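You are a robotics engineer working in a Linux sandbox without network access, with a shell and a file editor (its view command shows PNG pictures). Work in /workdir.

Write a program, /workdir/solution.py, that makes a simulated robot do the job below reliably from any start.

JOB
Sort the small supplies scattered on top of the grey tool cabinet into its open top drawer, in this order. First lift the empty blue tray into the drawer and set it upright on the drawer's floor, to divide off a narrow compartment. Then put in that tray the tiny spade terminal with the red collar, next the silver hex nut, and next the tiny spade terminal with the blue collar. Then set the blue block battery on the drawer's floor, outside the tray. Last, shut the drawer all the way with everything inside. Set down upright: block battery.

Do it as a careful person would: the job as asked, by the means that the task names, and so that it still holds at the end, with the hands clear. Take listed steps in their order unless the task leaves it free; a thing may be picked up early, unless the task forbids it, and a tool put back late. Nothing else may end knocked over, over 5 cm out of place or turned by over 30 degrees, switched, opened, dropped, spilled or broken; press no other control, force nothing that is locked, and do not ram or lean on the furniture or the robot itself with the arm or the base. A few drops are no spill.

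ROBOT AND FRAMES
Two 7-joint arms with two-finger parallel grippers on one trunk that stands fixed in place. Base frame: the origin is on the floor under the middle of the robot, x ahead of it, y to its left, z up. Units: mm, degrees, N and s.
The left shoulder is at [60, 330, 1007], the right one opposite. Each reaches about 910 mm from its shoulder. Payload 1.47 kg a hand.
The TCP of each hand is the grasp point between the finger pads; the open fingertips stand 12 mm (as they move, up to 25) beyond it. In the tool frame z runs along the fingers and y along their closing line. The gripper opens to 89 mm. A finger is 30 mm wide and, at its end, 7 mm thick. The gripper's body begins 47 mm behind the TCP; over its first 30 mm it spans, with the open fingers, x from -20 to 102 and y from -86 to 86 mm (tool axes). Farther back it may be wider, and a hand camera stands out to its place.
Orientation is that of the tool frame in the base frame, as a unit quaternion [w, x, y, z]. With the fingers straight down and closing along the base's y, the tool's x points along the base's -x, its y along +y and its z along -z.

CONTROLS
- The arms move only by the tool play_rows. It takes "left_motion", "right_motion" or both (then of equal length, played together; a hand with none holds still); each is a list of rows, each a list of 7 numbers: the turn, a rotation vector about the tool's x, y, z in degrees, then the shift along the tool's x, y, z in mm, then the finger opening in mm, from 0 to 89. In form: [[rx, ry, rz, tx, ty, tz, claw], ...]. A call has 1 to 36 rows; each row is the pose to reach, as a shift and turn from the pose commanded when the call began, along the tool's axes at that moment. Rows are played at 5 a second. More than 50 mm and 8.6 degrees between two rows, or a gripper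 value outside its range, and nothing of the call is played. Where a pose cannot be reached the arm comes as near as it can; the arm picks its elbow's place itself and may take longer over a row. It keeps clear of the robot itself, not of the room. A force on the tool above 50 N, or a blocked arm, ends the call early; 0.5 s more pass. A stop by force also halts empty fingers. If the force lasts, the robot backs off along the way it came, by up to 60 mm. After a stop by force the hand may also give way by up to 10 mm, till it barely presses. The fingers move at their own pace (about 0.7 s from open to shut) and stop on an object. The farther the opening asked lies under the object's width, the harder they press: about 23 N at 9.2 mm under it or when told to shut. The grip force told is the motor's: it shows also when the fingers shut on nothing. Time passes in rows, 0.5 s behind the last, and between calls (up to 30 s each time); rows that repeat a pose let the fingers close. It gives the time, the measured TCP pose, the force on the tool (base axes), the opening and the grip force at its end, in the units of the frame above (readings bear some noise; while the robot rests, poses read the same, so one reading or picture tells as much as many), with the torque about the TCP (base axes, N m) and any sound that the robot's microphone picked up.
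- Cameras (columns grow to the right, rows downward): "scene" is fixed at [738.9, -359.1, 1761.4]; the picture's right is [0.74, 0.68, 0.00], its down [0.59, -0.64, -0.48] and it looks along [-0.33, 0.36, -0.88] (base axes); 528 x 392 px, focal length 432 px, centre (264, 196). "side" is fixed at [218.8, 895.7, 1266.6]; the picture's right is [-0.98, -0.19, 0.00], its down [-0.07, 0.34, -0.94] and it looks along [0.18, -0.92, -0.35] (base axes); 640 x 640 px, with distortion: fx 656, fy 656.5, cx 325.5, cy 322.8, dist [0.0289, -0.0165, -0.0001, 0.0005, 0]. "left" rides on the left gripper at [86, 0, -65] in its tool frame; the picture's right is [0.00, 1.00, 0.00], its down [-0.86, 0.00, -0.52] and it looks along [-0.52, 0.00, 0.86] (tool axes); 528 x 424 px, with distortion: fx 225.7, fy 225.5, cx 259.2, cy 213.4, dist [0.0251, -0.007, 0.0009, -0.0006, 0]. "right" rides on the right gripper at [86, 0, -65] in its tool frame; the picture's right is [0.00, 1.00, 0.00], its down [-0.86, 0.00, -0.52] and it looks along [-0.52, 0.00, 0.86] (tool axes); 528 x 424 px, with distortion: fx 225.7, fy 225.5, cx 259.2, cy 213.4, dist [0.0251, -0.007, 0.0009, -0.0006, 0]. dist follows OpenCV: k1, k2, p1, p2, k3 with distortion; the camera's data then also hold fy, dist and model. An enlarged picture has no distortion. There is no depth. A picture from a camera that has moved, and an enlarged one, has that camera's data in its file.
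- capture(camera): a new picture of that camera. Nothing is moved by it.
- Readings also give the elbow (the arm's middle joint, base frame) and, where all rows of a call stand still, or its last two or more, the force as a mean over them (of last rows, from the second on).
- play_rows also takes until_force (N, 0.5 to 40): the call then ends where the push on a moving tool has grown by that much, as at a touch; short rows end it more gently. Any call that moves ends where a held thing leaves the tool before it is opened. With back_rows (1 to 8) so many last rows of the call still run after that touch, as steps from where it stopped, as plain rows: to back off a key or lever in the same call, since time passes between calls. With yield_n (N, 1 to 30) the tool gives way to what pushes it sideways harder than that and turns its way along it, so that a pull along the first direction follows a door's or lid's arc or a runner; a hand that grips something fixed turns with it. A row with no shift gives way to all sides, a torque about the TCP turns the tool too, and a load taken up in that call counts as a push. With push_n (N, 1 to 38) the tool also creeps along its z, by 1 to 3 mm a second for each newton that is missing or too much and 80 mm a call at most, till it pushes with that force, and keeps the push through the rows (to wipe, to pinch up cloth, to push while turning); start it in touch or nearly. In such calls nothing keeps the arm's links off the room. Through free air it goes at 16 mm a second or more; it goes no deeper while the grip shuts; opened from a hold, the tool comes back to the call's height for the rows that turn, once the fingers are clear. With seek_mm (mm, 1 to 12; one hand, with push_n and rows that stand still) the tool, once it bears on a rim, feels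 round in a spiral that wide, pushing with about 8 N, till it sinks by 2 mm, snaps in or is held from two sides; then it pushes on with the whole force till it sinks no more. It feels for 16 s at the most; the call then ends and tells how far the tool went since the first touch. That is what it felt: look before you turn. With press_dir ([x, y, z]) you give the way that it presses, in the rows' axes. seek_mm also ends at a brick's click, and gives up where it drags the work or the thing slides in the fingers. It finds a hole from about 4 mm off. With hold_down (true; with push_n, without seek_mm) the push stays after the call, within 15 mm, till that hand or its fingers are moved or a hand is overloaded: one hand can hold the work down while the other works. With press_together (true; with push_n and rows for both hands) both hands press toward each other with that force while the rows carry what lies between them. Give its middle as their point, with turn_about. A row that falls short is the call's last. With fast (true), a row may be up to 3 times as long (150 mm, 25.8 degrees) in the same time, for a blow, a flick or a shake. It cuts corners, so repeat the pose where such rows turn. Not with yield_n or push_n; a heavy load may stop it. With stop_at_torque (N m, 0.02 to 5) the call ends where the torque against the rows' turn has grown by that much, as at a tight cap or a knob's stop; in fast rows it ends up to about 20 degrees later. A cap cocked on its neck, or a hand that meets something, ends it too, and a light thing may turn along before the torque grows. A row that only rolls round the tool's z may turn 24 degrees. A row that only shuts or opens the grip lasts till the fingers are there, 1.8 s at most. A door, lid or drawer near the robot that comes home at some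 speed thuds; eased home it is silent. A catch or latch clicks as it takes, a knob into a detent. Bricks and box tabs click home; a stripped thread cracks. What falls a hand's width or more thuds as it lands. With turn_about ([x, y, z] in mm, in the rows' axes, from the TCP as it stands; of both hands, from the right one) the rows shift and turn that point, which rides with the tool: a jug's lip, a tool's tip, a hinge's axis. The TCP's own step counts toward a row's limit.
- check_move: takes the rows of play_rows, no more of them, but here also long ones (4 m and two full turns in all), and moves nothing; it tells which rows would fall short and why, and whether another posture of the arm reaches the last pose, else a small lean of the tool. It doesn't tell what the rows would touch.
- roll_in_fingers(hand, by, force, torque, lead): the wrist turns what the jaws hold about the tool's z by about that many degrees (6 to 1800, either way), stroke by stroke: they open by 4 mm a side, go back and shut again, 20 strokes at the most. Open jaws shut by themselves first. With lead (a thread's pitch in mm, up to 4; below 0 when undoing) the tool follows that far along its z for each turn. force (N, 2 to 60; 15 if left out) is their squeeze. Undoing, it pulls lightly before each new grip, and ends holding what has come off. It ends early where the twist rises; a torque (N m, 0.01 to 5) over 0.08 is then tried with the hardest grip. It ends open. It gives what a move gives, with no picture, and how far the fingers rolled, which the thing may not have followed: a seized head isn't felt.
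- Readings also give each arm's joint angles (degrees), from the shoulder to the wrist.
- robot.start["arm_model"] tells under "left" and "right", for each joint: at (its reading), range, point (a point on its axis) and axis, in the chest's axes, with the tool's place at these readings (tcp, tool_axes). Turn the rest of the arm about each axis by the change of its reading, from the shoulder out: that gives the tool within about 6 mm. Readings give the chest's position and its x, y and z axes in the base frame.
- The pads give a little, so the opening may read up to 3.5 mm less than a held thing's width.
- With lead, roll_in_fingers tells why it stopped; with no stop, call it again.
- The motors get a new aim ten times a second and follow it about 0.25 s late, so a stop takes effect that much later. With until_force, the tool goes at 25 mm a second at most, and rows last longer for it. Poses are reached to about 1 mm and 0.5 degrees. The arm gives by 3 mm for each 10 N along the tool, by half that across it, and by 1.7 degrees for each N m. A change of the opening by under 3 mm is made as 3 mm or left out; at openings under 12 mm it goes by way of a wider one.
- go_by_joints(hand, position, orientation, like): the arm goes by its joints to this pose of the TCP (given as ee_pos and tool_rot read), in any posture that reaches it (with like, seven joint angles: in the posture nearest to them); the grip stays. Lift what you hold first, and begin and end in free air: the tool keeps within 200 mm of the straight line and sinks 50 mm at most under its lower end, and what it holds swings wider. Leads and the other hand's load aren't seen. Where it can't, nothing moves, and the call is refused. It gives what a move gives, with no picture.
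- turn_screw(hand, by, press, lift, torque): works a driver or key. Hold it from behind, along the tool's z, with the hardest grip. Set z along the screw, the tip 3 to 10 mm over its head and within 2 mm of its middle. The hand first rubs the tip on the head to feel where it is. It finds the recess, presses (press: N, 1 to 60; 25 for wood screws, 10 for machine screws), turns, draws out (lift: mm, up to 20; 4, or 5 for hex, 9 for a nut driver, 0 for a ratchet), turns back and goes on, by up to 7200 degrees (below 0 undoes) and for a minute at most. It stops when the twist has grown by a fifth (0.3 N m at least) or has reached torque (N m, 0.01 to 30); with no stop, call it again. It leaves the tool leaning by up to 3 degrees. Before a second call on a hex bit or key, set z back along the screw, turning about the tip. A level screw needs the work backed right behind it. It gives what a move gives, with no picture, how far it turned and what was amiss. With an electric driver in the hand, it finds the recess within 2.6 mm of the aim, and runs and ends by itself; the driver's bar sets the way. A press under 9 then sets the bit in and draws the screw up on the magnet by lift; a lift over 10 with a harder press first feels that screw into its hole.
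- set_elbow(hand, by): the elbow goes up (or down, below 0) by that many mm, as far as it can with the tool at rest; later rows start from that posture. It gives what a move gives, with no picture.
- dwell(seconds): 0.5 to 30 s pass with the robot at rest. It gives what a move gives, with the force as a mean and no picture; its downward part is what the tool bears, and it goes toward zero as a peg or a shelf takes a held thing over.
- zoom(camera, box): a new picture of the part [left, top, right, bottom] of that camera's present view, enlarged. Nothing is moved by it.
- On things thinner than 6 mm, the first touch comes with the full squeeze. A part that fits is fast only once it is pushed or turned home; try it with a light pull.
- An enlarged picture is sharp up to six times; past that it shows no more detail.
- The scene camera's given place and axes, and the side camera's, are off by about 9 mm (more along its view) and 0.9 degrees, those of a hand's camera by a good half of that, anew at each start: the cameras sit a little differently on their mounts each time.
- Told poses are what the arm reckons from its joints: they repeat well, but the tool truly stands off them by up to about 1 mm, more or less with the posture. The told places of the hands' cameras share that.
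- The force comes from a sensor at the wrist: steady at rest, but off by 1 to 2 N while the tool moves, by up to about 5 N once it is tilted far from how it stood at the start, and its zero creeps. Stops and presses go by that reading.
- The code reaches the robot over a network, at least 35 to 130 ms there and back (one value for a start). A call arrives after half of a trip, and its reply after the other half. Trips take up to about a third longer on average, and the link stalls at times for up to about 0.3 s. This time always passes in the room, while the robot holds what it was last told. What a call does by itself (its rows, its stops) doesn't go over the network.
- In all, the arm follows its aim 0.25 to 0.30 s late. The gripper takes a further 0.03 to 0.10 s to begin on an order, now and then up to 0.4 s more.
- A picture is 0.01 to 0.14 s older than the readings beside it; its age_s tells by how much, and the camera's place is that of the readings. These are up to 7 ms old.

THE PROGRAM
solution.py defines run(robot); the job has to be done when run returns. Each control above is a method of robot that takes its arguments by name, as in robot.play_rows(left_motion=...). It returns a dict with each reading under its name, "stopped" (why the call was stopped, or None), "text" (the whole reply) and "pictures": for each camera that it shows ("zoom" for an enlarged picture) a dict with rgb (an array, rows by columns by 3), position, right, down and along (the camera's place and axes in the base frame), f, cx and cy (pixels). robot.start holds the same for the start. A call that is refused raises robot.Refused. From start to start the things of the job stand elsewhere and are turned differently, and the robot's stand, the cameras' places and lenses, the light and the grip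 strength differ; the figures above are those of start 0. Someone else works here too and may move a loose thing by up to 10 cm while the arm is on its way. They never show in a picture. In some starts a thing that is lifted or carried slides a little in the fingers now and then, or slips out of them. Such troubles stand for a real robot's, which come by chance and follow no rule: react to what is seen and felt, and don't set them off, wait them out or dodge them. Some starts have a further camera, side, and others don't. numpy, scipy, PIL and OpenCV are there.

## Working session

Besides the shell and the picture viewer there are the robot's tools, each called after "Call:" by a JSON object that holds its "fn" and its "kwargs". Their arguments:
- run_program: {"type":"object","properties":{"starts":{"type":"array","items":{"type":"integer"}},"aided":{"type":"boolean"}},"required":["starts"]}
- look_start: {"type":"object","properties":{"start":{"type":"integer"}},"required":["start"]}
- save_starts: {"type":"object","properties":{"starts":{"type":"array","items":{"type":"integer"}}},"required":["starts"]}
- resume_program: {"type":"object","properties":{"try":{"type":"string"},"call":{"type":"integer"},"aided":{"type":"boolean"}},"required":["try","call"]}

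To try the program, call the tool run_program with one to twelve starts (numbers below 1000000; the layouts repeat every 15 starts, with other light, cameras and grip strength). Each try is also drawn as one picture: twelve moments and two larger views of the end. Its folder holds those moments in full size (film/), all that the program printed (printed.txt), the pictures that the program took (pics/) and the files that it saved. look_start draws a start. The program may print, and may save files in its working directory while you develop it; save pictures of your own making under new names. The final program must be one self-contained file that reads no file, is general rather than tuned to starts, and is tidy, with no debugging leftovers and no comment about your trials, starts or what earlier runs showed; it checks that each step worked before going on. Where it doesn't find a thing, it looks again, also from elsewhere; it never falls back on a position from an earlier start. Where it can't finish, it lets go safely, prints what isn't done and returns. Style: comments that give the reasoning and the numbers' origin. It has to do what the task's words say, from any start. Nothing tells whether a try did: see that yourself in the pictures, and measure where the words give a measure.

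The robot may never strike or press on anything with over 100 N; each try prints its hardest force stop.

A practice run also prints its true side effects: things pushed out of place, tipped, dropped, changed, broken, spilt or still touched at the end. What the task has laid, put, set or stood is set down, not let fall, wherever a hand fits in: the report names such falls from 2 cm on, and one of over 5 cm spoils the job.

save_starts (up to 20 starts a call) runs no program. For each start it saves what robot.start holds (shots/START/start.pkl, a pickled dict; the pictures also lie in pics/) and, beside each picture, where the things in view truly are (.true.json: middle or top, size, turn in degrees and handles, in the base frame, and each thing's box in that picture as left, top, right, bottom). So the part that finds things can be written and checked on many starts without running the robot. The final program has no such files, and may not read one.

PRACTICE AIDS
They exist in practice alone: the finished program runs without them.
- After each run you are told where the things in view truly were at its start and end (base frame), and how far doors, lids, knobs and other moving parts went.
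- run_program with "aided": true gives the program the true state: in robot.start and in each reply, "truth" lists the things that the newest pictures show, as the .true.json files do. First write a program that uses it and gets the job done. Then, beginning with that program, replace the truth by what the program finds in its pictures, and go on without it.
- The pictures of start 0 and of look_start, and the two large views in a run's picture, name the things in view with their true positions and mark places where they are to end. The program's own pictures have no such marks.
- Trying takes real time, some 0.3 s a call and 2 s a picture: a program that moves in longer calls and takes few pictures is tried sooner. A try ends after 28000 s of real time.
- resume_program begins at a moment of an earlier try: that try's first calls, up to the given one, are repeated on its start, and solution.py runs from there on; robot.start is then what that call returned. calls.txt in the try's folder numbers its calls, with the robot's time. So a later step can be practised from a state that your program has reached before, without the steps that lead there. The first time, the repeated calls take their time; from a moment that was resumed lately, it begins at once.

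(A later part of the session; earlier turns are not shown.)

```bash
cd /workdir && ls && ls runs | tail -30 && wc -l src/*.py && cat dev/build.sh && cat dev/hook.py
```

```text
dev
old
pics
runs
shots
solution.py
src
start0
010_start23
010_start24
010_start25
010_start26
010_start27
010_start28
010_start29
011_start16
011_start17
011_start22
012_start16
012_start17
012_start18
012_start19
013_start17
013_start20
013_start22
013_start25
013_start26
014_start19
014_start20
014_start25
014_start26
015_start17
015_start20
015_start22
015_start28
016_start20
016_start22
016_start29
   84 src/p1_geom.py
  208 src/p2_view.py
  139 src/p3_find.py
  216 src/p4_things.py
  279 src/p5_arm.py
  632 src/p6_job.py
 1558 total
#!/bin/bash
cd /workdir; if [ "$1" = final ]; then cat src/p*.py > solution.py; else cat src/p*.py dev/hook.py $1 > solution.py; fi; python3 -c "import ast;ast.parse(open('solution.py').read())"


# ---- development logging (not part of the final program) ----
import pickle as _pk, sys as _sys, time as _time, traceback as _tb
_run=run
_LOG=open('log.txt','w'); _N=[0]; _PICS=[]; _TRUTH=[None]
def _log(*a):
    with np.printoptions(precision=1,suppress=True,linewidth=250): print(*a,file=_LOG,flush=True)
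def _short(v):
    if isinstance(v,Thing): return 'Thing(%.1f,%.1f z%.0f yaw%.0f s%.2f%s)'%(*v.xy,v.z,v.yaw,v.score,'' if v.size is None else ' h%.0f'%v.size[2])
    if isinstance(v,Pose): return 'Pose(%.1f,%.1f,%.1f y%.0f p%.0f r%.0f)'%(*v.position,v.yaw,v.pitch,v.roll)
    if isinstance(v,Grasp): return 'Grasp(%s o%s c%.1f)'%(_short(v.pose),v.opening,v.cost)
    if isinstance(v,Hold): return 'Hold(%s)'%np.round(v.middle,1)
    if isinstance(v,Arm): return v.name
    if isinstance(v,View): return 'view%d'%getattr(v,'n',-1)
    if isinstance(v,(list,tuple)): return '['+' '.join(_short(x) for x in v[:5])+']'
    if isinstance(v,float): return '%.1f'%v
    if isinstance(v,np.ndarray): return str(np.round(v,1)) if v.size<8 else 'arr'
    if callable(v): return 'f'
    return str(v)[:80]
def _trace(cls,name):
    f=getattr(cls,name)
    def g(*a,**k):
        t=_time.process_time()
        try: r=f(*a,**k)
        except Exception as e:
            _log('  !',name,_short(a[1:2]),repr(e)[:200]); raise
        _log('  >',name,_short(a[1:]),'->',_short(r),'%.1fs'%(_time.process_time()-t)); return r
    setattr(cls,name,g)
for _n in ('sightings','sight','plan_grasp','pick_up','plan_setting','set_down','is_stowed','recover','locate','follow_tray'):
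    if hasattr(Job,_n): _trace(Job,_n)
_ov=overlap
def overlap(*a):
    r=_ov(*a); _log('  overlap %.2f'%r); return r
_vi=View.__init__
def _vinit(s,picture,camera,opening):
    _vi(s,picture,camera,opening); s.n=len(_PICS)
    _PICS.append(({**{k:(cv2.imencode('.png',v)[1] if k=='rgb' else v) for k,v in picture.items()},'truth':_TRUTH[0],'hold':_JOB[0].hold and _JOB[0].hold.kind},camera,opening))
    _log('  view',s.n,s.rgb.shape[:2],'f%.0f'%s.focal[0],np.round(s.told_place))
View.__init__=_vinit
class _Robot:
    def __init__(s,r): s._r=r; s.start=r.start; s.Refused=r.Refused; s.min_elbow=0
    def __getattr__(s,name):
        f=getattr(s._r,name)
        def g(**k):
            _N[0]+=1; rep=f(**k); _TRUTH[0]=rep.get('truth')
            if name not in('capture','zoom'):
                h='left' if 'left_motion' in k or k.get('hand')=='left' else 'right'
                s.min_elbow=min(s.min_elbow,rep['right_elbow'][1])
                extra=[l for l in rep['text'].split('\n') if not l.startswith(('time_s','left_','right_','chest','left joints','right joints','truth')) and l!=rep['stopped']]
                _log(_N[0],'t%.1f'%rep['time_s'],h[0],len(k.get(h+'_motion',[])),'uf%s'%k['until_force'] if 'until_force' in k else '',rep[h+'_ee_pos'],'F',rep[h+'_force'],'w',rep[h+'_grip_width'],rep[h+'_grasp_force'],'q3 %.0f q4 %.0f q7 %.0f ey %.0f'%(rep[h+'_joint angles'][2],rep[h+'_joint angles'][3],rep[h+'_joint angles'][6],rep[h+'_elbow'][1]),('TOUCH' if 'as was asked' in rep['stopped'] else rep['stopped']) if rep['stopped'] else '',*extra)
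            j=_JOB[0] if _JOB else None
            if j and j.hold and 'truth' in rep and j.busy and name=='play_rows':
                n=j.busy.name; w,*xyz=rep[n+'_tool_rot']; R=Rotation.from_quat([*xyz,w]).as_matrix()
                for t in rep['truth']:
                    if t['name']==_NAMES[j.hold.kind]: _log('     held',(np.array(t['centre'])-rep[n+'_ee_pos'])@R,'thought',j.hold.middle,'yaw',t.get('yaw'),'tilt',t.get('tilt'),t['centre'])
            return rep
        return g
_NAMES={'tray':'small parts tray','red terminal':'red spade terminal','blue terminal':'blue spade terminal','nut':'hex nut','battery':'block battery'}
_ji=Job.__init__; _JOB=[]
def _jinit(s,r): _ji(s,r); _JOB.append(s)
Job.__init__=_jinit
def run(robot):
    r=_Robot(robot)
    try: _run(r)
    finally:
        j=_JOB[0]; c=j.cabinet
        _log('END min elbow y',r.min_elbow,'cab',c and (c.origin,c.yaw,c.panel),[a.camera.mount for a in j.arms.values()])
        _pk.dump({'pics':[(p,vars(c),o) for p,c,o in _PICS],'cab':c and vars(c),'clutter':j.clutter and j.clutter.maps[1]<0},open('pics.pkl','wb'))
```

```bash
cd /workdir && cat src/p1_geom.py src/p2_view.py
```

```text
from contextlib import suppress
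from dataclasses import astuple, dataclass, field, replace
from functools import cached_property, lru_cache
from itertools import cycle, islice, product

import cv2
import numpy as np
from scipy.optimize import least_squares
from scipy.spatial.transform import Rotation

# ---------------------------------------------------------------------------
# Sizes in mm.  Those of the furniture and the things were taken by touch and
# from enlarged pictures; where anything stands is found anew in every run.
# ---------------------------------------------------------------------------
TOP = 960.0             # the mat on top of the cabinet
RIM_TOP = 970.0         # the rim round the mat
RIM_WIDTH = 8.0
CABINET_WIDTH = 680.0
CABINET_DEPTH = 460.0
FLOOR = 799.0           # the drawer's floor
DRAWER_WIDTH = 600.0    # inside
DRAWER_DEPTH = 402.0
PANEL_TOP = 930.6       # the drawer's front panel
PANEL_THICK = 16.0
LINER = 4.0             # the drawer's own front wall, behind the panel
HANDLE_OUT = 32.0       # how far the pull stands before the panel
TRAY = np.array([130.0, 90.0, 22.0])
TRAY_WALL = 3.0
TRAY_FLOOR = 3.0
BATTERY = np.array([26.0, 17.5, 45.0])   # the case, without its 3 mm snaps
TERMINAL = np.array([22.0, 8.0, 5.0])
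NUT = np.array([11.5, 11.5, 5.0])        # across its corners

# The robot, from its description and its arm model.
SIDE = {"left": 1, "right": -1}
CAMERA = np.array([86.0, 0.0, -65.0])    # hand camera in the tool frame
CAMERA_LEAN = 31.0      # the tool leaning so much makes that camera look straight down
WRIST = (76.0, 247.0)   # the wrist joint lies this far beside and behind the TCP
REACH = 639.0           # from shoulder to wrist: 10 mm short of a straight arm
# Fingertips beyond the TCP against the opening, felt on the mat.
TIP_BY_OPENING = ([0, 15, 25, 40, 60, 89], [24.6, 25.4, 25.2, 24.3, 21.3, 12.6])
UP = np.array([0.0, 0.0, 1.0])


def turn(axis, degrees):
    return Rotation.from_euler(axis, degrees, degrees=True).as_matrix()


def heading(degrees):
    """Level unit vector in that direction."""
    return turn("z", degrees)[:, 0]


def wrap(degrees, period=360.0):
    return (degrees + period / 2) % period - period / 2


def tip_length(opening):
    return float(np.interp(opening, *TIP_BY_OPENING))


def hand_boxes(opening):
    """The hand as boxes (low corner, high corner) in the tool frame, read off
    its outline in enlarged side pictures.  The first two are the finger ends."""
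    half, tip = opening / 2, tip_length(opening)
    knuckle = float(np.interp(opening, [0, 20, 89], [56, 61, 86]))
    sided = [((-15, half, tip - 9), (15, half + 7, tip)),
             ((-15, half, tip - 40), (15, half + 13, tip - 9)),
             ((-15, half, tip - 52), (15, half + 20, tip - 40)),
             ((-12, half, tip - 62), (12, (half + 20 + knuckle) / 2, tip - 52)),
             ((-12, half, -95), (12, knuckle, tip - 62))]
    boxes = []
    for low, high in sided:
        boxes += [(low, high), ((low[0], -high[1], low[2]), (high[0], -low[1], high[2]))]
    boxes += [((-24, -51, -75), (24, 51, -47)),      # body
              ((-38, -51, -190), (38, 56, -75)),     # body and flange
              ((-54, -20, -123), (-28, 20, -84)),    # box on the hand's back
              ((38, -14, -130), (108, 14, -66))]     # camera and its stalk
    return np.array(boxes, float)


def corners(low, high):
    return np.array([[x, y, z] for x in (low[0], high[0])
                     for y in (low[1], high[1]) for z in (low[2], high[2])], float)


# ---------------------------------------------------------------------------
# Pictures
# ---------------------------------------------------------------------------
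class Grid:
    """A level patch of the world as an image: rows along x, columns along y."""

    def __init__(self, x0, x1, y0, y1, cell):
        self.origin, self.cell = np.array([x0, y0], float), cell
        self.shape = int(round((x1 - x0) / cell)) + 1, int(round((y1 - y0) / cell)) + 1
        self.xy = self.world(*np.indices(self.shape))

    @classmethod
    def around(cls, point, half, cell):
        return cls(point[0] - half, point[0] + half, point[1] - half, point[1] + half, cell)

    def world(self, row, col):
        return self.origin + self.cell * np.stack([row, col], -1)

    def points(self, z):
        return np.dstack([self.xy, np.full(self.shape, z)])


@dataclass
class Camera:
    """What is learnt about a hand camera: its error on the mount (turn in degrees and
    shift in mm, camera axes) and the gains that take out its colour cast."""
    mount: np.ndarray = field(default_factory=lambda: np.zeros(6))
    gains: np.ndarray = field(default_factory=lambda: np.ones(3))


class View:
    """A hand camera's picture, taken with the fingers at that opening."""

    def __init__(self, picture, camera, opening):
        self.rgb = np.ascontiguousarray(picture["rgb"], np.uint8)
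        self.told_axes = np.column_stack([picture[k] for k in ("right", "down", "along")])
        self.told_place = np.array(picture["position"], float)
        self.focal = np.array([picture["f"], picture.get("fy", picture["f"])], float)
        self.centre = np.array([picture["cx"], picture["cy"]], float)
        self.dist = np.array(picture.get("dist", np.zeros(5)), float)
        self.camera, self.mount, self.opening = camera, camera.mount, opening

    @property
    def axes(self):
        return self.told_axes @ Rotation.from_rotvec(self.mount[:3], degrees=True).as_matrix()

    @property
    def place(self):
        return self.told_place + self.told_axes @ self.mount[3:]

    def _warp(self, xy):
        k1, k2, p1, p2, k3 = self.dist
        x, y = xy[..., 0], xy[..., 1]
        r2 = x * x + y * y
        gain = 1 + r2 * (k1 + r2 * (k2 + r2 * k3))
        return np.stack([x * gain + 2 * p1 * x * y + p2 * (r2 + 2 * x * x),
                         y * gain + p1 * (r2 + 2 * y * y) + 2 * p2 * x * y], -1)

    def _pixel(self, local):
        # The lens model holds only in the field of view, so what lies outside is held off.
        flat = np.clip(local[..., :2] / np.maximum(local[..., 2:], 1e-3), -1.5, 1.5)
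        return self._warp(flat) * self.focal + self.centre

    def pixel(self, points):
        return self._pixel((np.asarray(points, float) - self.place) @ self.axes)

    def at_height(self, pixels, z):
        """Where the rays of these pixels meet the level plane at z."""
        seen = (np.asarray(pixels, float) - self.centre) / self.focal
        flat = seen
        for _ in range(4):
            flat = flat + seen - self._warp(flat)
        ray = np.concatenate([flat, np.ones_like(flat[..., :1])], -1) @ self.axes.T
        return self.place + ray * (z - self.place[2]) / ray[..., 2:]

    def tool_pixel(self, points):
        """Pixels of points that are given in the tool frame."""
        s, c = np.sin(np.radians(CAMERA_LEAN)), np.cos(np.radians(CAMERA_LEAN))
        told = (np.asarray(points, float) - CAMERA) @ np.array([[0, -c, -s], [1, 0, 0], [0, -s, c]])
        return self._pixel(Rotation.from_rotvec(self.mount[:3], degrees=True)
                           .apply(told - self.mount[3:], inverse=True))

    def unhidden(self):
        """The pixels that the hand itself does not cover."""
        free = np.ones(self.rgb.shape[:2], np.uint8)
        # An unmeasured mount may be 5 mm off, a measured one about 1.5.
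        pad = 1.5 if self.mount.any() else 5.0
        for low, high in hand_boxes(self.opening)[:11]:
            outline = self.tool_pixel(corners(low - pad, high + pad)).astype(np.int32)
            cv2.fillConvexPoly(free, cv2.convexHull(outline), 0)
        return free

    def sample(self, image, points):
        """The image's values at these world points (a 2-D array of them), and which are in sight."""
        u, v = np.moveaxis(self.pixel(points).astype(np.float32), -1, 0).copy()
        free = self.unhidden()
        free[[0, -1]] = free[:, [0, -1]] = 0
        return (cv2.remap(image, u, v, cv2.INTER_LINEAR, borderMode=cv2.BORDER_REPLICATE),
                cv2.remap(free, u, v, cv2.INTER_NEAREST) > 0)

    def plan(self, grid, z):
        """The picture laid onto the level plane at z."""
        return self.sample((self.rgb * self.camera.gains).astype(np.float32), grid.points(z))


def blur(image, sigma):
    return cv2.GaussianBlur(image, (0, 0), sigma)


def blur_within(image, mask, sigma):
    weight = mask.astype(np.float32)
    return blur(image * weight, sigma) / np.maximum(blur(weight, sigma), 1e-3)


def disc(radius):
    return cv2.getStructuringElement(cv2.MORPH_ELLIPSE, (2 * int(radius) + 1,) * 2)


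def morph(mask, operation, radius):
    return cv2.morphologyEx(mask.astype(np.uint8), operation, disc(radius)) > 0


def blobs(mask):
    """Each connected part of a mask, as (rows, columns)."""
    count, labels, stats, _ = cv2.connectedComponentsWithStats(mask.astype(np.uint8))
    for k in range(1, count):
        left, top, width, height, _ = stats[k]
        rows, cols = np.nonzero(labels[top:top + height, left:left + width] == k)
        yield rows + top, cols + left


def outlines(mask):
    return cv2.findContours(mask.astype(np.uint8), cv2.RETR_EXTERNAL, cv2.CHAIN_APPROX_NONE)[0]


def mat_grain(view, grid):
    """The mat's cloudy pattern in plan, and where the view shows bare mat."""
    rgb, seen = view.plan(grid, TOP)
    rgb = blur(rgb, 1.0)
    light = np.log(rgb.mean(2) + 8)
    level = cv2.medianBlur(np.clip(light * 40, 0, 255).astype(np.uint8), 41) / 40
    tint = (rgb[..., 2] - rgb[..., 0]) / (rgb.mean(2) + 20)
    slope = np.hypot(cv2.Sobel(light, cv2.CV_32F, 1, 0), cv2.Sobel(light, cv2.CV_32F, 0, 1)) / 8
    # Whatever stands on the mat has sharper edges or more colour than the pattern.
    bare = (seen & (slope < 0.05) & (np.abs(light - level) < 0.35)
            & (np.abs(tint - np.median(tint[seen])) < 0.15))
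    bare = morph(bare, cv2.MORPH_ERODE, 4)
    grain = (blur_within(light, bare, 1.3) - blur_within(light, bare, 7)) * bare
    return grain.astype(np.float32), bare


def match_grain(first, second, grid, reach):
    """World points at which two plans show the same patch of mat."""
    (grain_a, bare_a), (grain_b, bare_b) = first, second
    half, pairs = 20, []
    for row in range(half + reach, grid.shape[0] - half - reach, 16):
        for col in range(half + reach, grid.shape[1] - half - reach, 16):
            patch = np.s_[row - half:row + half + 1, col - half:col + half + 1]
            if min(bare_a[patch].mean(), bare_b[patch].mean()) < 0.85:
                continue
            window = grain_b[row - half - reach:row + half + reach + 1,
                             col - half - reach:col + half + reach + 1]
            score = cv2.matchTemplate(window, grain_a[patch], cv2.TM_CCOEFF_NORMED)
            r, c = np.unravel_index(score.argmax(), score.shape)
            if score[r, c] > 0.55 and 0 < r < 2 * reach and 0 < c < 2 * reach:
                pairs.append([grid.world(row, col),
                              grid.world(row + r - reach + vertex(score[r - 1:r + 2, c]),
                                         col + c - reach + vertex(score[r, c - 1:c + 2]))])
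    return np.array(pairs).reshape(-1, 2, 2)


def vertex(three):
    """Offset of a parabola's peak from the middle one of three samples."""
    bend = three[0] - 2 * three[1] + three[2]
    return 0.5 * (three[0] - three[2]) / bend if bend < 0 else 0.0


def calibrate(views):
    """Measure a hand camera's mount error from views with different wrist turns:
    only with the right mount do they agree on where each patch of the mat lies.
    Returns the number of patches that agree within 1 mm."""
    mount = views[0].mount
    grid = Grid.around(np.mean([view.place for view in views], axis=0), 270, 1.0)
    spread = np.array([0.6] * 3 + [4.0] * 3)    # the stated size of the error
    for reach in (22, 6):
        plans = [mat_grain(view, grid) for view in views]
        links = []
        for i in range(len(views)):
            for j in range(i):
                pairs = match_grain(plans[i], plans[j], grid, reach)
                pairs = np.dstack([pairs, np.full(pairs.shape[:2], TOP)])
                links.append((views[i], views[i].pixel(pairs[:, 0]),
                              views[j], views[j].pixel(pairs[:, 1])))

        def misses(guess):
            mount[:] = guess
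            gaps = [a.at_height(pa, TOP) - b.at_height(pb, TOP) for a, pa, b, pb in links]
            return np.concatenate([np.vstack(gaps)[:, :2].ravel(), guess / spread])

        for scale in (4.0, 1.5, 0.7):
            mount[:] = least_squares(misses, mount.copy(), loss="cauchy", f_scale=scale).x
    # The mat is grey, which gives the colour cast.
    grey = np.median(np.vstack([view.plan(grid, TOP)[0][bare]
                                for view, (_, bare) in zip(views, plans)]), axis=0) + 1
    views[0].camera.gains *= grey.mean() / grey
    return int((np.hypot(*misses(mount.copy())[:-6].reshape(-1, 2).T) < 1.0).sum())
```

```bash
cd /workdir && cat src/p3_find.py src/p4_things.py
```

```text
# ---------------------------------------------------------------------------
# The cabinet
# ---------------------------------------------------------------------------
class Cabinet:
    """Its frame: origin in the middle of the top's front edge, u into it, v to the left."""

    def __init__(self, origin, yaw):
        self.origin, self.yaw = np.array(origin, float), yaw
        self.panel = 0.0    # u of the inner face of the drawer's front panel

    def world(self, u, v, z=None):
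        xy = self.origin + np.stack(np.broadcast_arrays(u, v), -1) @ turn("z", self.yaw)[:2, :2].T
        return xy if z is None else np.concatenate([xy, np.full_like(xy[..., :1], z)], -1)

    def local(self, xy):
        uv = (np.asarray(xy, float)[..., :2] - self.origin) @ turn("z", self.yaw)[:2, :2]
        return uv[..., 0], uv[..., 1]

    def on_mat(self, xy, margin=0.0):
        u, v = self.local(xy)
        inset = RIM_WIDTH + margin
        return (u > inset) & (u < CABINET_DEPTH - inset) & (np.abs(v) < CABINET_WIDTH / 2 - inset)

    def in_drawer(self, xy, margin=0.0, beyond=0.0):
        """Over the drawer's floor, as far as it is open (and `beyond` that, under the top)."""
        u, v = self.local(xy)
        return ((u > self.panel + LINER + margin) & (u < beyond - margin)
                & (np.abs(v) < DRAWER_WIDTH / 2 - margin))

    def floor_in_sight(self, view, xy, margin=0.0):
        """The same, as far as the front rail lets that view reach."""
        u, height = self.local(view.place)[0], view.place[2]
        limits = [-u * (z - FLOOR) / (height - z) for z in (PANEL_TOP, RIM_TOP) if z < height]
        return self.in_drawer(xy, margin, min([self.panel + DRAWER_DEPTH, *limits]))


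def edge_profile(views, cabinet, z, u, v, axis):
    """How much lighter it gets toward rising u (axis 0) or v (axis 1), on average
    along the other direction.  Steps are capped, so only a long edge counts."""
    points = cabinet.world(*np.meshgrid(u, v, indexing="ij"), z)
    total, count = 0.0, 0.0
    for view in views:
        light, seen = view.sample(np.log(view.rgb.mean(2, dtype=np.float32) + 8), points)
        step = np.roll(light, -2, axis) - np.roll(light, 2, axis)
        seen = np.roll(seen, -2, axis) & np.roll(seen, 2, axis)
        total = total + (np.tanh(step) * seen).sum(1 - axis)
        count = count + seen.sum(1 - axis)
    profile = total / np.maximum(count, 30)
    profile[:2] = profile[-2:] = 0
    return profile


def find_cabinet(views):
    """The pale rim frames the dark mat: find the place and turn of that frame."""
    inner_width, inner_depth = (int(size - 2 * RIM_WIDTH) for size in (CABINET_WIDTH, CABINET_DEPTH))
    middle = np.mean([view.place[:2] for view in views], axis=0)
    half_height = (TOP + RIM_TOP) / 2
    u, v = np.arange(-380.0, 460.0), np.arange(-520.0, 520.0)
    found = []
    for yaw in np.arange(-8.0, 8.1, 1.0):
        frame = Cabinet(middle, yaw)
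        along = edge_profile(views, frame, half_height, u, np.arange(-220.0, 220.0, 8), 0)
        across = edge_profile(views, frame, half_height, np.arange(-140.0, 200.0, 8), v, 1)
        front = along[inner_depth:] - along[:-inner_depth]
        right = across[inner_width:] - across[:-inner_width]
        found.append((front.max() + right.max(), yaw,
                      frame.world(u[front.argmax()] - RIM_WIDTH, v[right.argmax()] + inner_width / 2)))
    strength, yaw, origin = max(found, key=lambda item: item[0])
    return Cabinet(origin, yaw) if strength > 0.6 else None


def refine_front(views, cabinet):
    """From over the drawer the rim's upper inner edge stands sharp against the mat."""
    u, places = np.arange(-4.0, 22.0, 0.5), []
    for side in (-1, 1):
        profile = -edge_profile(views, cabinet, RIM_TOP, u, side * np.arange(60.0, 280.0, 4), 0)
        peak = profile > 0.6 * profile.max()
        places.append(np.average(u[peak], weights=profile[peak]) - RIM_WIDTH)
    cabinet.origin = cabinet.world(np.mean(places), 0.0)
    cabinet.yaw += np.degrees(np.arctan2(places[0] - places[1], 340.0))


def find_panel(views, cabinet):
    """u of the drawer panel's inner face.  Going inward, the bright pull begins
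    and, a known way on, the pale panel gives way to the black inside."""
    u, v = np.arange(-420.0, 30.0), np.arange(-200.0, 200.0, 4)
    pull = edge_profile(views, cabinet, PANEL_TOP - 2.5, u, v, 0)
    inside = -edge_profile(views, cabinet, PANEL_TOP, u, v, 0)
    span = int(HANDLE_OUT + PANEL_THICK)
    both = pull[:-span] + inside[span:]
    return u[both.argmax()] + span if both.max() > 0.5 else None


def looks_shut(view, cabinet):
    """Whether the bright pull begins where it does when the panel is flush with the front."""
    u = np.arange(-70.0, -10.0)
    pull = edge_profile([view], cabinet, PANEL_TOP - 2.5, u, np.arange(-200.0, 200.0, 4), 0)
    return pull.max() > 0.15 and abs(u[pull.argmax()] + HANDLE_OUT) < 6


def sharp_things(view, grid, z, region, slope):
    """In plan, what stands out from a plain grey ground by a sharp edge or by colour."""
    rgb, seen = view.plan(grid, z)
    seen = morph(seen & region, cv2.MORPH_ERODE, 3 / grid.cell)
    if not seen.any():
        return seen, seen
    rgb = blur(rgb, 1.0 / grid.cell)
    light = np.log(rgb.mean(2) + 12)
    edge = np.hypot(cv2.Sobel(light, cv2.CV_32F, 1, 0), cv2.Sobel(light, cv2.CV_32F, 0, 1)) / 8
    colour = np.ptp(rgb, axis=2) / (rgb.mean(2) + 25)
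    return seen & ((edge > slope * grid.cell) | (colour > 0.3)), seen


def drawer_clutter(views, cabinet, grid):
    """The cells of the grid that things in the drawer cover."""
    floor = Grid(*np.ravel([(c.min(), c.max()) for c in np.moveaxis(grid.xy, -1, 0)]), 1.0)
    shadows = []
    for view in views:
        marks, seen = sharp_things(view, floor, FLOOR, cabinet.floor_in_sight(view, floor.xy, 3), 0.06)
        filled = np.zeros(floor.shape, np.uint8)
        for rows, cols in blobs(morph(marks, cv2.MORPH_CLOSE, 4)):
            if max(np.ptp(rows), np.ptp(cols)) > 22:    # smaller marks are stains
                cv2.fillConvexPoly(filled, cv2.convexHull(np.column_stack([cols, rows])), 1)
        shadows.append((view, filled, seen.astype(np.uint8)))
    covered = np.zeros(grid.shape, bool)
    for height in (8.0, 28.0):
        # A place is taken if it lies inside an outline in every view that sees it.
        votes, voters = 0, 0
        for view, filled, seen in shadows:
            eye = view.place
            behind = eye[:2] + (grid.xy - eye[:2]) * (eye[2] - FLOOR) / (eye[2] - FLOOR - height)
            rows, cols = np.moveaxis((behind - floor.origin).astype(np.float32), -1, 0).copy()
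            sees = cv2.remap(seen, cols, rows, cv2.INTER_NEAREST)
            voters = voters + sees
            votes = votes + sees * cv2.remap(filled, cols, rows, cv2.INTER_NEAREST)
        covered |= (votes == voters) & (votes > 0)
    return covered


# ---------------------------------------------------------------------------
# The things
# ---------------------------------------------------------------------------
@dataclass
class Thing:
    xy: np.ndarray
    z: float            # the surface it rests on
    yaw: float          # of its long side; toward a terminal's blade or a lying battery's snaps
    size: np.ndarray    # length, width and height as it lies
    score: float = 0.0  # of a sighting: higher is surer

    @property
    def middle(self):
        return np.array([*self.xy, self.z + self.size[2] / 2])

    @property
    def toppled(self):
        return self.size[0] == BATTERY[2]

    @property
    def axes(self):
        """Its own axes, whose z is up when it stands as it should."""
        if not self.toppled:
            return turn("z", self.yaw)
        return turn("z", self.yaw) @ turn("y", 90) @ turn("z", 90 if self.size[1] > self.size[2] else 0)

    def covers(self, xy, margin=0.0):
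        """Which of these points lie under it, grown by the margin."""
        local = (xy - self.xy) @ turn("z", self.yaw)[:2, :2]
        return (np.abs(local) < self.size[:2] / 2 + margin).all(-1)

    def sole(self):
        """Points all over its underside, but for the corners, which are round."""
        half = self.size[:2] / 2
        spread = np.reshape(np.meshgrid(*(np.linspace(-h, h, 2 + int(h / 2)) for h in half)), (2, -1)).T
        spread = spread[np.abs(spread).sum(1) < half.sum() - half.min() / 7]
        return np.column_stack([self.xy + spread @ turn("z", self.yaw)[:2, :2].T, np.full(len(spread), self.z + 1)])


DIRECTIONS = np.array([heading(angle)[:2] for angle in np.arange(0, 360, 7.5)])
BATTERY_LYING = (BATTERY[[2, 0, 1]], BATTERY[[2, 1, 0]])


def redness(rgb):
    other = rgb[..., 1:].max(-1)
    return (rgb[..., 0] - other) / (rgb[..., 0] + other + 20)


def blueness(rgb):
    return (rgb[..., 2] - rgb[..., 0]) / (rgb[..., 2] + rgb[..., 0] + 20)


def lightness(level):
    """Steps in this count alike in shade and in glare, where the camera squeezes them together."""
    return np.log((level + 10) / (290 - np.minimum(level, 260)))


def ground_level(image, grid, width=30.0):
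    """The plain ground under things much smaller than that width."""
    step = max(1, int(round(1 / grid.cell)))
    coarse = np.clip(image[::step, ::step], 0, 255).astype(np.uint8)
    level = cv2.medianBlur(coarse, int(width / (step * grid.cell)) | 1)
    return cv2.resize(level, image.shape[1::-1]).astype(np.float32)


def fit_box(eye, outline, cut, z, size, radius):
    """Fit a round-cornered box that stands at height z to its outline in plan.  Both are
    compared by how far they reach in each direction; points marked `cut` lie at the
    edge of sight and don't count."""
    reach = outline @ DIRECTIONS.T
    usable = reach.max(0) > np.max(reach[cut], axis=0, initial=-np.inf) + 0.5
    if usable.mean() < 0.5:
        return None
    directions, reach = DIRECTIONS[usable], reach.max(0)[usable]
    gain = (eye[2] - z) / (eye[2] - z - size[2])    # the top is nearer to the eye
    eye_reach = directions @ eye[:2]

    def misses(pose):
        sides = np.abs(directions @ turn("z", pose[2])[:2, :2]) @ (size[:2] / 2 - radius)
        foot = directions @ pose[:2] + sides + radius
        return np.maximum(foot, eye_reach + gain * (foot - eye_reach)) + pose[3] - reach

    # The fourth unknown is the millimetre or so that blur adds to or takes from the outline.
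    best = min((least_squares(misses, [*outline.mean(0), yaw, 0.0], loss="cauchy", f_scale=1.0,
                              bounds=([-np.inf] * 3 + [-1.5], [np.inf] * 3 + [1.5]))
                for yaw in (0, 45, 90, 135)), key=lambda fit: fit.cost)
    misfit = np.percentile(np.abs(best.fun), 75)
    return Thing(best.x[:2], z, wrap(best.x[2], 180), size, usable.mean() - misfit)


def find_boxes(kind, view, grid, z):
    """The tray or the battery: blue patches of the right area that a box of its size fits."""
    rgb, seen = view.plan(grid, z)
    colour = blueness(blur(rgb, 0.5 / grid.cell))
    inner = morph(np.pad(seen, 1), cv2.MORPH_ERODE, 2 / grid.cell)[1:-1, 1:-1]
    if kind == "tray":
        shapes, radius, areas, worst = [TRAY], 11.0, (4000, 25000), 2.5
    else:
        shapes, radius, areas, worst = [BATTERY, *BATTERY_LYING], 2.5, (220, 3500), 2.0
    found = []
    # A wall nearby mirrors some of the blue, and glare can wash most of it out of a level face.
    for threshold in (0.24, 0.16, 0.08):
        blue = morph((colour > threshold) & seen, cv2.MORPH_CLOSE, 1 / grid.cell)
        if kind == "tray":      # part it from slimmer blue things that touch its outline
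            blue = cv2.fillPoly(blue.astype(np.uint8), outlines(blue), 1) > 0
            blue &= morph(blue | ~seen, cv2.MORPH_OPEN, 9 / grid.cell)
        for contour in outlines(blue):
            if not areas[0] < cv2.contourArea(contour) * grid.cell ** 2 < areas[1]:
                continue
            cols, rows = contour[:, 0].T
            fits = [fit_box(view.place, grid.world(rows, cols), ~inner[rows, cols], z, size, radius)
                    for size in shapes]
            fit = max(filter(None, fits), key=lambda thing: thing.score, default=None)
            if fit and fit.score > 1 - worst:
                found.append(toward_snaps(fit, view) if fit.toppled else fit)
    return found


def overlap(view, thing):
    """How well the picture's blue matches that box, from 0 to 1.  It works with little of it in sight."""
    def shape(margin):
        half = thing.size / 2 + margin
        mask = np.zeros(view.rgb.shape[:2], np.uint8)
        outline = view.pixel(thing.middle + corners(-half, half) @ turn("z", thing.yaw).T)
        return cv2.fillConvexPoly(mask, cv2.convexHull(outline.astype(np.int32)), 1) & view.unhidden() > 0

    blue = (blueness(view.rgb * view.camera.gains) > 0.1) & shape(np.array([8, 8, 0]))
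    return (blue & shape(0)).sum() / max((blue | shape(0)).sum(), 1)


def toward_snaps(battery, view):
    """The lying battery, its yaw toward the end where the two pale snaps stand out."""
    # They are 13 mm apart along the case's wide side and 7 mm across.
    snaps = np.array([[[side * 6.5 + across, 0, length] for side in (-1, 1) for across in (-2, 0, 2)]
                      for length in (23.5, 24.5)])
    ends = [battery, replace(battery, yaw=battery.yaw + 180)]
    pale = view.rgb.min(2).astype(np.float32)
    return max(ends, key=lambda end: view.sample(pale, end.middle + snaps @ end.axes.T)[0].mean())


def find_terminals(kind, view, grid, z):
    """A coloured collar, about 11 x 5 mm, with the pale blade on one end of it."""
    rgb, seen = view.plan(grid, z + 2.5)
    rgb = blur(rgb, 0.3 / grid.cell)
    ground = ground_level(rgb, grid)
    if kind == "red terminal":
        colour = redness(rgb)
    else:
        colour = blueness(rgb) - np.maximum(blueness(ground) - 0.05, 0)
    pale = lightness(rgb.min(2)) - lightness(ground.min(2))
    inner = morph(seen, cv2.MORPH_ERODE, 2 / grid.cell)
    found = []
    for rows, cols in blobs(morph((colour > 0.13) & seen, cv2.MORPH_CLOSE, 1 / grid.cell)):
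        points = grid.world(rows, cols)
        collar = points.mean(0)
        if not (12 < len(rows) * grid.cell ** 2 < 150 and np.ptp(points, axis=0).max() < 20
                and inner[rows, cols].all()):
            continue
        # The blade's middle lies 11 mm from the collar's, on the collar's long axis.
        axis = np.linalg.svd(points - collar, full_matrices=False)[2][0]
        offsets = grid.xy - collar
        blades = []
        for way in (axis, -axis):
            near = seen & (np.linalg.norm(offsets - 11 * way, axis=2) < 7)
            weights = np.clip((pale[near] - 0.35) / 0.7, 0, 1)
            blades.append((weights.sum() * grid.cell ** 2, weights @ offsets[near] + 1e-3 * way))
        metal, way = max(blades, key=lambda blade: blade[0])
        way = way / np.linalg.norm(way) if metal > 8 else axis * np.sign(way @ axis)
        found.append(Thing(collar + 5.5 * way, z, np.degrees(np.arctan2(way[1], way[0])), TERMINAL,
                           np.percentile(colour[rows, cols], 80) + min(metal / 40, 1) / 2))
    return found


def find_nuts(view, grid, z):
    """A pale ring (10 mm across the flats, 5 mm bore) with plain ground all round it."""
    rgb, seen = view.plan(grid, z + 5)
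    light = lightness(blur(rgb[..., 0], 0.3 / grid.cell))   # red: blue ground is dark in it

    def circle(image, radius, every):
        """The image at that distance from each cell, for each direction."""
        return np.array([cv2.warpAffine(image, np.array([[1, 0, way[1]], [0, 1, way[0]]]), grid.shape[::-1],
                                        flags=cv2.INTER_LINEAR | cv2.WARP_INVERSE_MAP,
                                        borderMode=cv2.BORDER_REPLICATE)
                         for way in DIRECTIONS[::every] * radius / grid.cell])

    ring, outside = circle(light, 3.9, 4), circle(light, 9.0, 4)
    # A low quantile over the directions: a blade or a letter is pale only on some sides.
    stands_out = np.sort(ring - outside, axis=0)[2]
    hollow = np.sort(ring, axis=0)[2:].mean(0) - blur(light, 0.6 / grid.cell)
    # A nut's face is evenly pale, unlike a round button with a paler letter on it.
    uneven = cv2.dilate(light, disc(6 / grid.cell)) - np.sort(ring, axis=0)[2]
    score = np.minimum(stands_out - 0.6 * uneven, 3 * hollow + 0.05)
    score *= morph(seen, cv2.MORPH_ERODE, 8 / grid.cell)
    # The battery's snaps are rings too, but on blue that the ground further out lacks.
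    blue = blueness(rgb)
    score[blur(blue, 5 / grid.cell) - ground_level(100 + 100 * blue, grid, 60) / 100 + 1 > 0.08] = 0
    found = []
    peaks = (score > 0.12) & (score == cv2.dilate(score, disc(6 / grid.cell)))
    for row, col in zip(*np.nonzero(peaks)):
        # The score has a flat top, so its middle is taken.
        near = (np.linalg.norm(grid.xy - grid.xy[row, col], axis=2) < 2.5) & (score > 0.5 * score[row, col])
        found.append(Thing(grid.xy[near].mean(0), z, 0.0, NUT, float(score[row, col])))
    return found


def find(kind, view, grid, z, region):
    """Every likely sighting of that thing on the surface at z, where region(xy) holds."""
    if kind in ("tray", "battery"):
        found = find_boxes(kind, view, grid, z)
    elif kind == "nut":
        found = find_nuts(view, grid, z)
    else:
        found = find_terminals(kind, view, grid, z)
    return sorted((thing for thing in found if region(thing.xy)), key=lambda thing: -thing.score)
```

```bash
cd /workdir && cat src/p5_arm.py
```

```text
# ---------------------------------------------------------------------------
# Arms
# ---------------------------------------------------------------------------
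class Mishap(Exception):
    """A step didn't go as planned; it can be tried again."""


class GiveUp(Exception):
    """The job can't be finished."""


FINGERS_DOWN = np.diag([1.0, -1.0, -1.0])


@dataclass(frozen=True)
class Pose:
    """The TCP with the fingers down and the camera's side (tool x) toward `yaw`, then
    tilted about the tool's x (roll) and y (pitch; above 0 the camera's side rises).
    yaw is not wrapped: it tells which way round the wrist has to turn."""
    position: np.ndarray
    yaw: float
    pitch: float = 0.0
    roll: float = 0.0

    @classmethod
    def of(cls, position, axes):
        """From a rotation matrix; yaw comes out within 180 degrees of 0."""
        normal = np.cross(-UP, axes[:, 2])
        sine = np.linalg.norm(normal)
        lean = Rotation.from_rotvec(normal * np.arctan2(sine, -axes[2, 2]) / max(sine, 1e-9))
        plumb = lean.as_matrix().T @ axes
        roll, pitch, _ = Rotation.from_matrix(plumb.T @ axes).as_rotvec(degrees=True)
        return cls(np.array(position, float), np.degrees(np.arctan2(plumb[1, 0], plumb[0, 0])), pitch, roll)

    @classmethod
    def putting(cls, tool_point, world_point, yaw, pitch=0.0, roll=0.0):
        """The pose that brings a point of the tool frame to a point of the world."""
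        pose = cls(np.zeros(3), yaw, pitch, roll)
        return pose.moved(world_point - pose.axes @ tool_point)

    @cached_property
    def axes(self):
        tilt = Rotation.from_rotvec([self.roll, self.pitch, 0], degrees=True).as_matrix()
        return turn("z", self.yaw) @ FINGERS_DOWN @ tilt

    def moved(self, shift):
        return replace(self, position=self.position + shift)

    def at_height(self, z):
        return self.moved((z - self.position[2]) * UP)

    def world(self, tool_points):
        return self.position + tool_points @ self.axes.T

    def tips_at(self, z, opening):
        """Raised or lowered till the lowest corner of a fingertip is at that height."""
        side, tip = opening / 2 + 7, tip_length(opening)
        return self.moved((z - self.world(corners((-15, -side, tip), (15, side, tip)))[:, 2].min()) * UP)

    def toward(self, other, share):
        return Pose(*(a + share * (b - a) for a, b in zip(astuple(self), astuple(other))))


class Arm:
    def __init__(self, robot, name):
        self.robot, self.name, self.camera = robot, name, Camera()
        self.readings = robot.start
        self.opening = min(89.0, self.width)    # as commanded
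        self.model = {key: np.array(value, float) for key, value in robot.start["arm_model"][name].items()}
        self.chest = np.array(robot.start["chest position"]), np.transpose(robot.start["chest axes"])
        self.shoulder = self.links(self.joints)[0][0]
        # A wall stands close on the right.  Until the cabinet tells where, the elbow keeps near the shoulder.
        self.least_elbow_y = -abs(self.shoulder[1]) - 30

    @property
    def width(self):
        return self.readings[self.name + "_grip_width"]

    @property
    def joints(self):
        return np.array(self.readings[self.name + "_joint angles"], float)

    @property
    def pose(self):
        w, *xyz = self.readings[self.name + "_tool_rot"]
        pose = Pose.of(self.readings[self.name + "_ee_pos"], Rotation.from_quat([*xyz, w]).as_matrix())
        # Joint 7 reads about 0 when the camera's side points away from the shoulder.
        by_joint = self.azimuth(pose.position) + SIDE[self.name] * self.joints[6]
        return replace(pose, yaw=by_joint + wrap(pose.yaw - by_joint))

    def azimuth(self, point):
        return np.degrees(np.arctan2(point[1] - self.shoulder[1], point[0] - self.shoulder[0]))

    def distance(self, point):
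        return np.linalg.norm(point[:2] - self.shoulder[:2])

    def unwound(self, pose):
        outward = self.azimuth(pose.position)
        return replace(pose, yaw=outward + wrap(pose.yaw - outward))

    def wrist(self, pose):
        """The wrist joint from the shoulder, and how far joint 7 stands from its middle."""
        x, y, z = pose.axes.T
        span = pose.position - WRIST[1] * z - self.shoulder
        outward = heading(self.azimuth(self.shoulder + span))
        ahead = np.array([outward @ x, outward @ y])
        ahead /= np.linalg.norm(ahead)
        return span - WRIST[0] * (ahead[0] * x + ahead[1] * y), abs(np.degrees(np.arctan2(ahead[1], ahead[0])))

    def can_take(self, pose):
        """A quick test.  Near joint 7's end (175 degrees) the arm would swing its elbow instead."""
        span, twist = self.wrist(pose)
        return np.linalg.norm(span) < REACH and twist < 145

    def drawn_in(self, pose):
        """The pose, moved toward the shoulder as far as is needed to reach it."""
        inward = -heading(self.azimuth(pose.position))
        for _ in range(80):
            if np.linalg.norm(self.wrist(pose)[0]) < REACH:
                break
            pose = pose.moved(2 * inward)
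        return pose

    def links(self, joints):
        """For these joint angles: a point on each joint's axis, those axes, the TCP and the tool's axes."""
        model, (shift, spin), points, axes = self.model, self.chest, [], []
        turns = Rotation.from_rotvec(model["axis"] * (joints - model["at"])[:, None], degrees=True).as_matrix()
        for point, axis, joint in zip(model["point"], model["axis"], turns):
            points.append(shift + spin @ point)
            axes.append(spin @ axis)
            shift, spin = points[-1] - spin @ joint @ point, spin @ joint
        return np.array(points), np.array(axes), shift + spin @ model["tcp"], spin @ model["tool_axes"].T

    def can_go(self, *goals):
        """The thorough test.  The arm follows rows with the least joint motion, so its posture on
        the way is known beforehand: no joint may near its end, nor the elbow the wall or the top."""
        joints, (low, high) = self.joints, self.model["range"].T
        least_y = min(self.least_elbow_y, self.links(joints)[0][3, 1] - 3)
        for pose in self._path(goals, 220.0):
            for _ in range(2):
                points, axes, tcp, tool = self.links(joints)
                miss = [*(pose.position - tcp), *Rotation.from_matrix(pose.axes @ tool.T).as_rotvec()]
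                jacobian = np.vstack([np.cross(axes, tcp - points).T, axes.T])
                joints = joints + np.degrees(np.linalg.pinv(jacobian) @ miss)
            if points[3, 1] < least_y or points[3, 2] < TOP + 140 or np.any((joints < low + 8) | (joints > high - 8)):
                return False
        return True

    def _play(self, poses, **options):
        """Play poses as rows, in as many calls as they need.  Returns why it stopped, or None."""
        while poses:
            start, rows = self.pose, []
            for pose in poses[:36]:
                if rows and abs(pose.yaw - start.yaw) > 150:    # a row's turn has to stay under 180
                    break
                rows.append([*Rotation.from_matrix(start.axes.T @ pose.axes).as_rotvec(degrees=True),
                             *((pose.position - start.position) @ start.axes), self.opening])
            try:
                self.readings = self.robot.play_rows(**{self.name + "_motion": np.array(rows).tolist()}, **options)
            except self.robot.Refused as refusal:
                return str(refusal)
            if self.readings["stopped"]:
                return self.readings["stopped"]
            poses = poses[len(rows):]
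        return None

    def _between(self, start, goal, share):
        """The wrist goes round the shoulder in an arc: a chord would fold the arm and push the elbow back."""
        pose = start.toward(goal, share)
        spans = [self.wrist(each)[0] * [1, 1, 0] for each in (start, goal, pose)]
        first, last, now = np.linalg.norm(spans, axis=1)
        return pose.moved(spans[2] * ((first + share * (last - first)) / now - 1))

    def _path(self, goals, speed):
        """Legs that each start and end slowly, so no corner is cut."""
        poses, start = [], self.pose
        for goal in goals:
            swing = abs(goal.yaw - start.yaw) + np.hypot(goal.pitch - start.pitch, goal.roll - start.roll)
            places = [self._between(start, goal, share).position for share in np.linspace(0, 1, 9)]
            length = 8 * np.linalg.norm(np.diff(places, axis=0), axis=1).max()
            # Five rows a second, each of 8.6 degrees at most.
            count = int(np.ceil(max(length / (speed / 5), swing / 7.8))) + 2
            paces = np.minimum(np.minimum(np.arange(1, count + 1), np.arange(count, 0, -1)), 3)
            poses += [self._between(start, goal, share) for share in np.cumsum(paces) / paces.sum()]
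            start = goal
        return poses

    def move(self, *goals, speed=220.0, opening=None):
        """Go through free air."""
        if opening is not None:
            self.opening = float(opening)
        stopped = self._play(self._path(goals, speed))
        miss = np.linalg.norm(self.pose.position - goals[-1].position)
        if stopped or miss > 12:
            raise Mishap(stopped or f"the {self.name} hand fell short by {miss:.0f} mm")

    def straighten(self):
        """Joints 1 and 3 drift against each other from move to move; undo that, in free air."""
        like = self.joints
        if abs(like[2]) > 12:
            like[0], like[2] = like[0] + like[2], 0.0
            with suppress(self.robot.Refused):      # nothing has moved then, and the drift does no harm yet
                self.readings = self.robot.go_by_joints(
                    hand=self.name, position=self.readings[self.name + "_ee_pos"],
                    orientation=self.readings[self.name + "_tool_rot"], like=like.tolist())

    def feel(self, goal, force, speed=25.0):
        """Go toward the goal till something pushes back that hard.  True if it did."""
        start = self.pose
        count = max(1, int(np.ceil(np.linalg.norm(goal.position - start.position) / (speed / 5))))
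        stopped = self._play([start.toward(goal, (k + 1) / count) for k in range(count)], until_force=force)
        if stopped and "as much as was asked" not in stopped:
            raise Mishap(stopped)
        return bool(stopped)

    def grip(self, opening):
        self.opening = float(opening)
        stopped = self._play([self.pose] * 3)
        if stopped:
            raise Mishap(stopped)

    def look(self):
        reply = self.robot.capture(camera=self.name)
        return View(reply["pictures"][self.name], self.camera, self.width)

    def look_closely(self, view, point, radius):
        """An enlarged picture of that much round a point of the present view."""
        height, width = view.rgb.shape[:2]
        spots = view.pixel(point + corners([-radius, -radius, 0], [radius, radius, 0]))
        # Past six times, enlarging shows no more.
        half = np.minimum(max(np.ptp(spots, axis=0).max() / 2, width / 12), [width / 2, height / 2])
        middle = np.clip((spots.min(0) + spots.max(0)) / 2, half, [width, height] - half)
        box = np.round([*(middle - half), *(middle + half)]).astype(int).tolist()
        reply = self.robot.zoom(camera=self.name, box=box)
        return View(reply["pictures"]["zoom"], self.camera, self.width)


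# ---------------------------------------------------------------------------
# Room to move
# ---------------------------------------------------------------------------
def edge_points(low, high, spacing):
    ends = corners(low, high)
    return np.vstack([np.linspace(a, b, 2 + int(np.abs(b - a).sum() / spacing))
                      for k, a in enumerate(ends) for b in ends[:k] if np.count_nonzero(a - b) == 1])


@lru_cache(maxsize=None)
def hand_points(opening):
    """Points on the hand's edges, and how much air each should have under it."""
    parts = [edge_points(low, high, 3 if k < 4 else 6) for k, (low, high) in enumerate(hand_boxes(opening))]
    air = np.concatenate([np.full(len(part), 0.0 if k < 2 else 4.0) for k, part in enumerate(parts)])
    return np.vstack(parts), air


class Relief:
    """Heights over a grid.  The hand comes from above, so all below a height counts as solid."""

    def __init__(self, grid, heights):
        self.grid, self.levels = grid, np.unique(heights)
        maps = []
        for level in self.levels:
            solid = (heights >= level).astype(np.uint8)
            outside, inside = (np.minimum(cv2.distanceTransform(mask, cv2.DIST_L2, 5), 99)
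                               for mask in (1 - solid, solid))
            maps.append((outside - inside + solid - 0.5) * grid.cell)
        self.maps = np.array(maps + [np.full(grid.shape, 99.0)])

    def room(self, points, air=0.0, shifts=np.zeros(2)):
        """The least level distance from these points to anything that reaches higher than
        they do; with many shifts, one such distance for each."""
        cells = np.round((points[:, :2] - self.grid.origin + shifts[..., None, :]) / self.grid.cell).astype(int)
        rows, cols = np.moveaxis(np.clip(cells, 0, np.array(self.grid.shape) - 1), -1, 0)
        return self.maps[np.searchsorted(self.levels, points[:, 2] - air, "right"), rows, cols].min(-1)

    def hand_room(self, pose, opening, shifts=np.zeros(2)):
        points, air = hand_points(round(opening))
        return self.room(pose.world(points), air, shifts)
```

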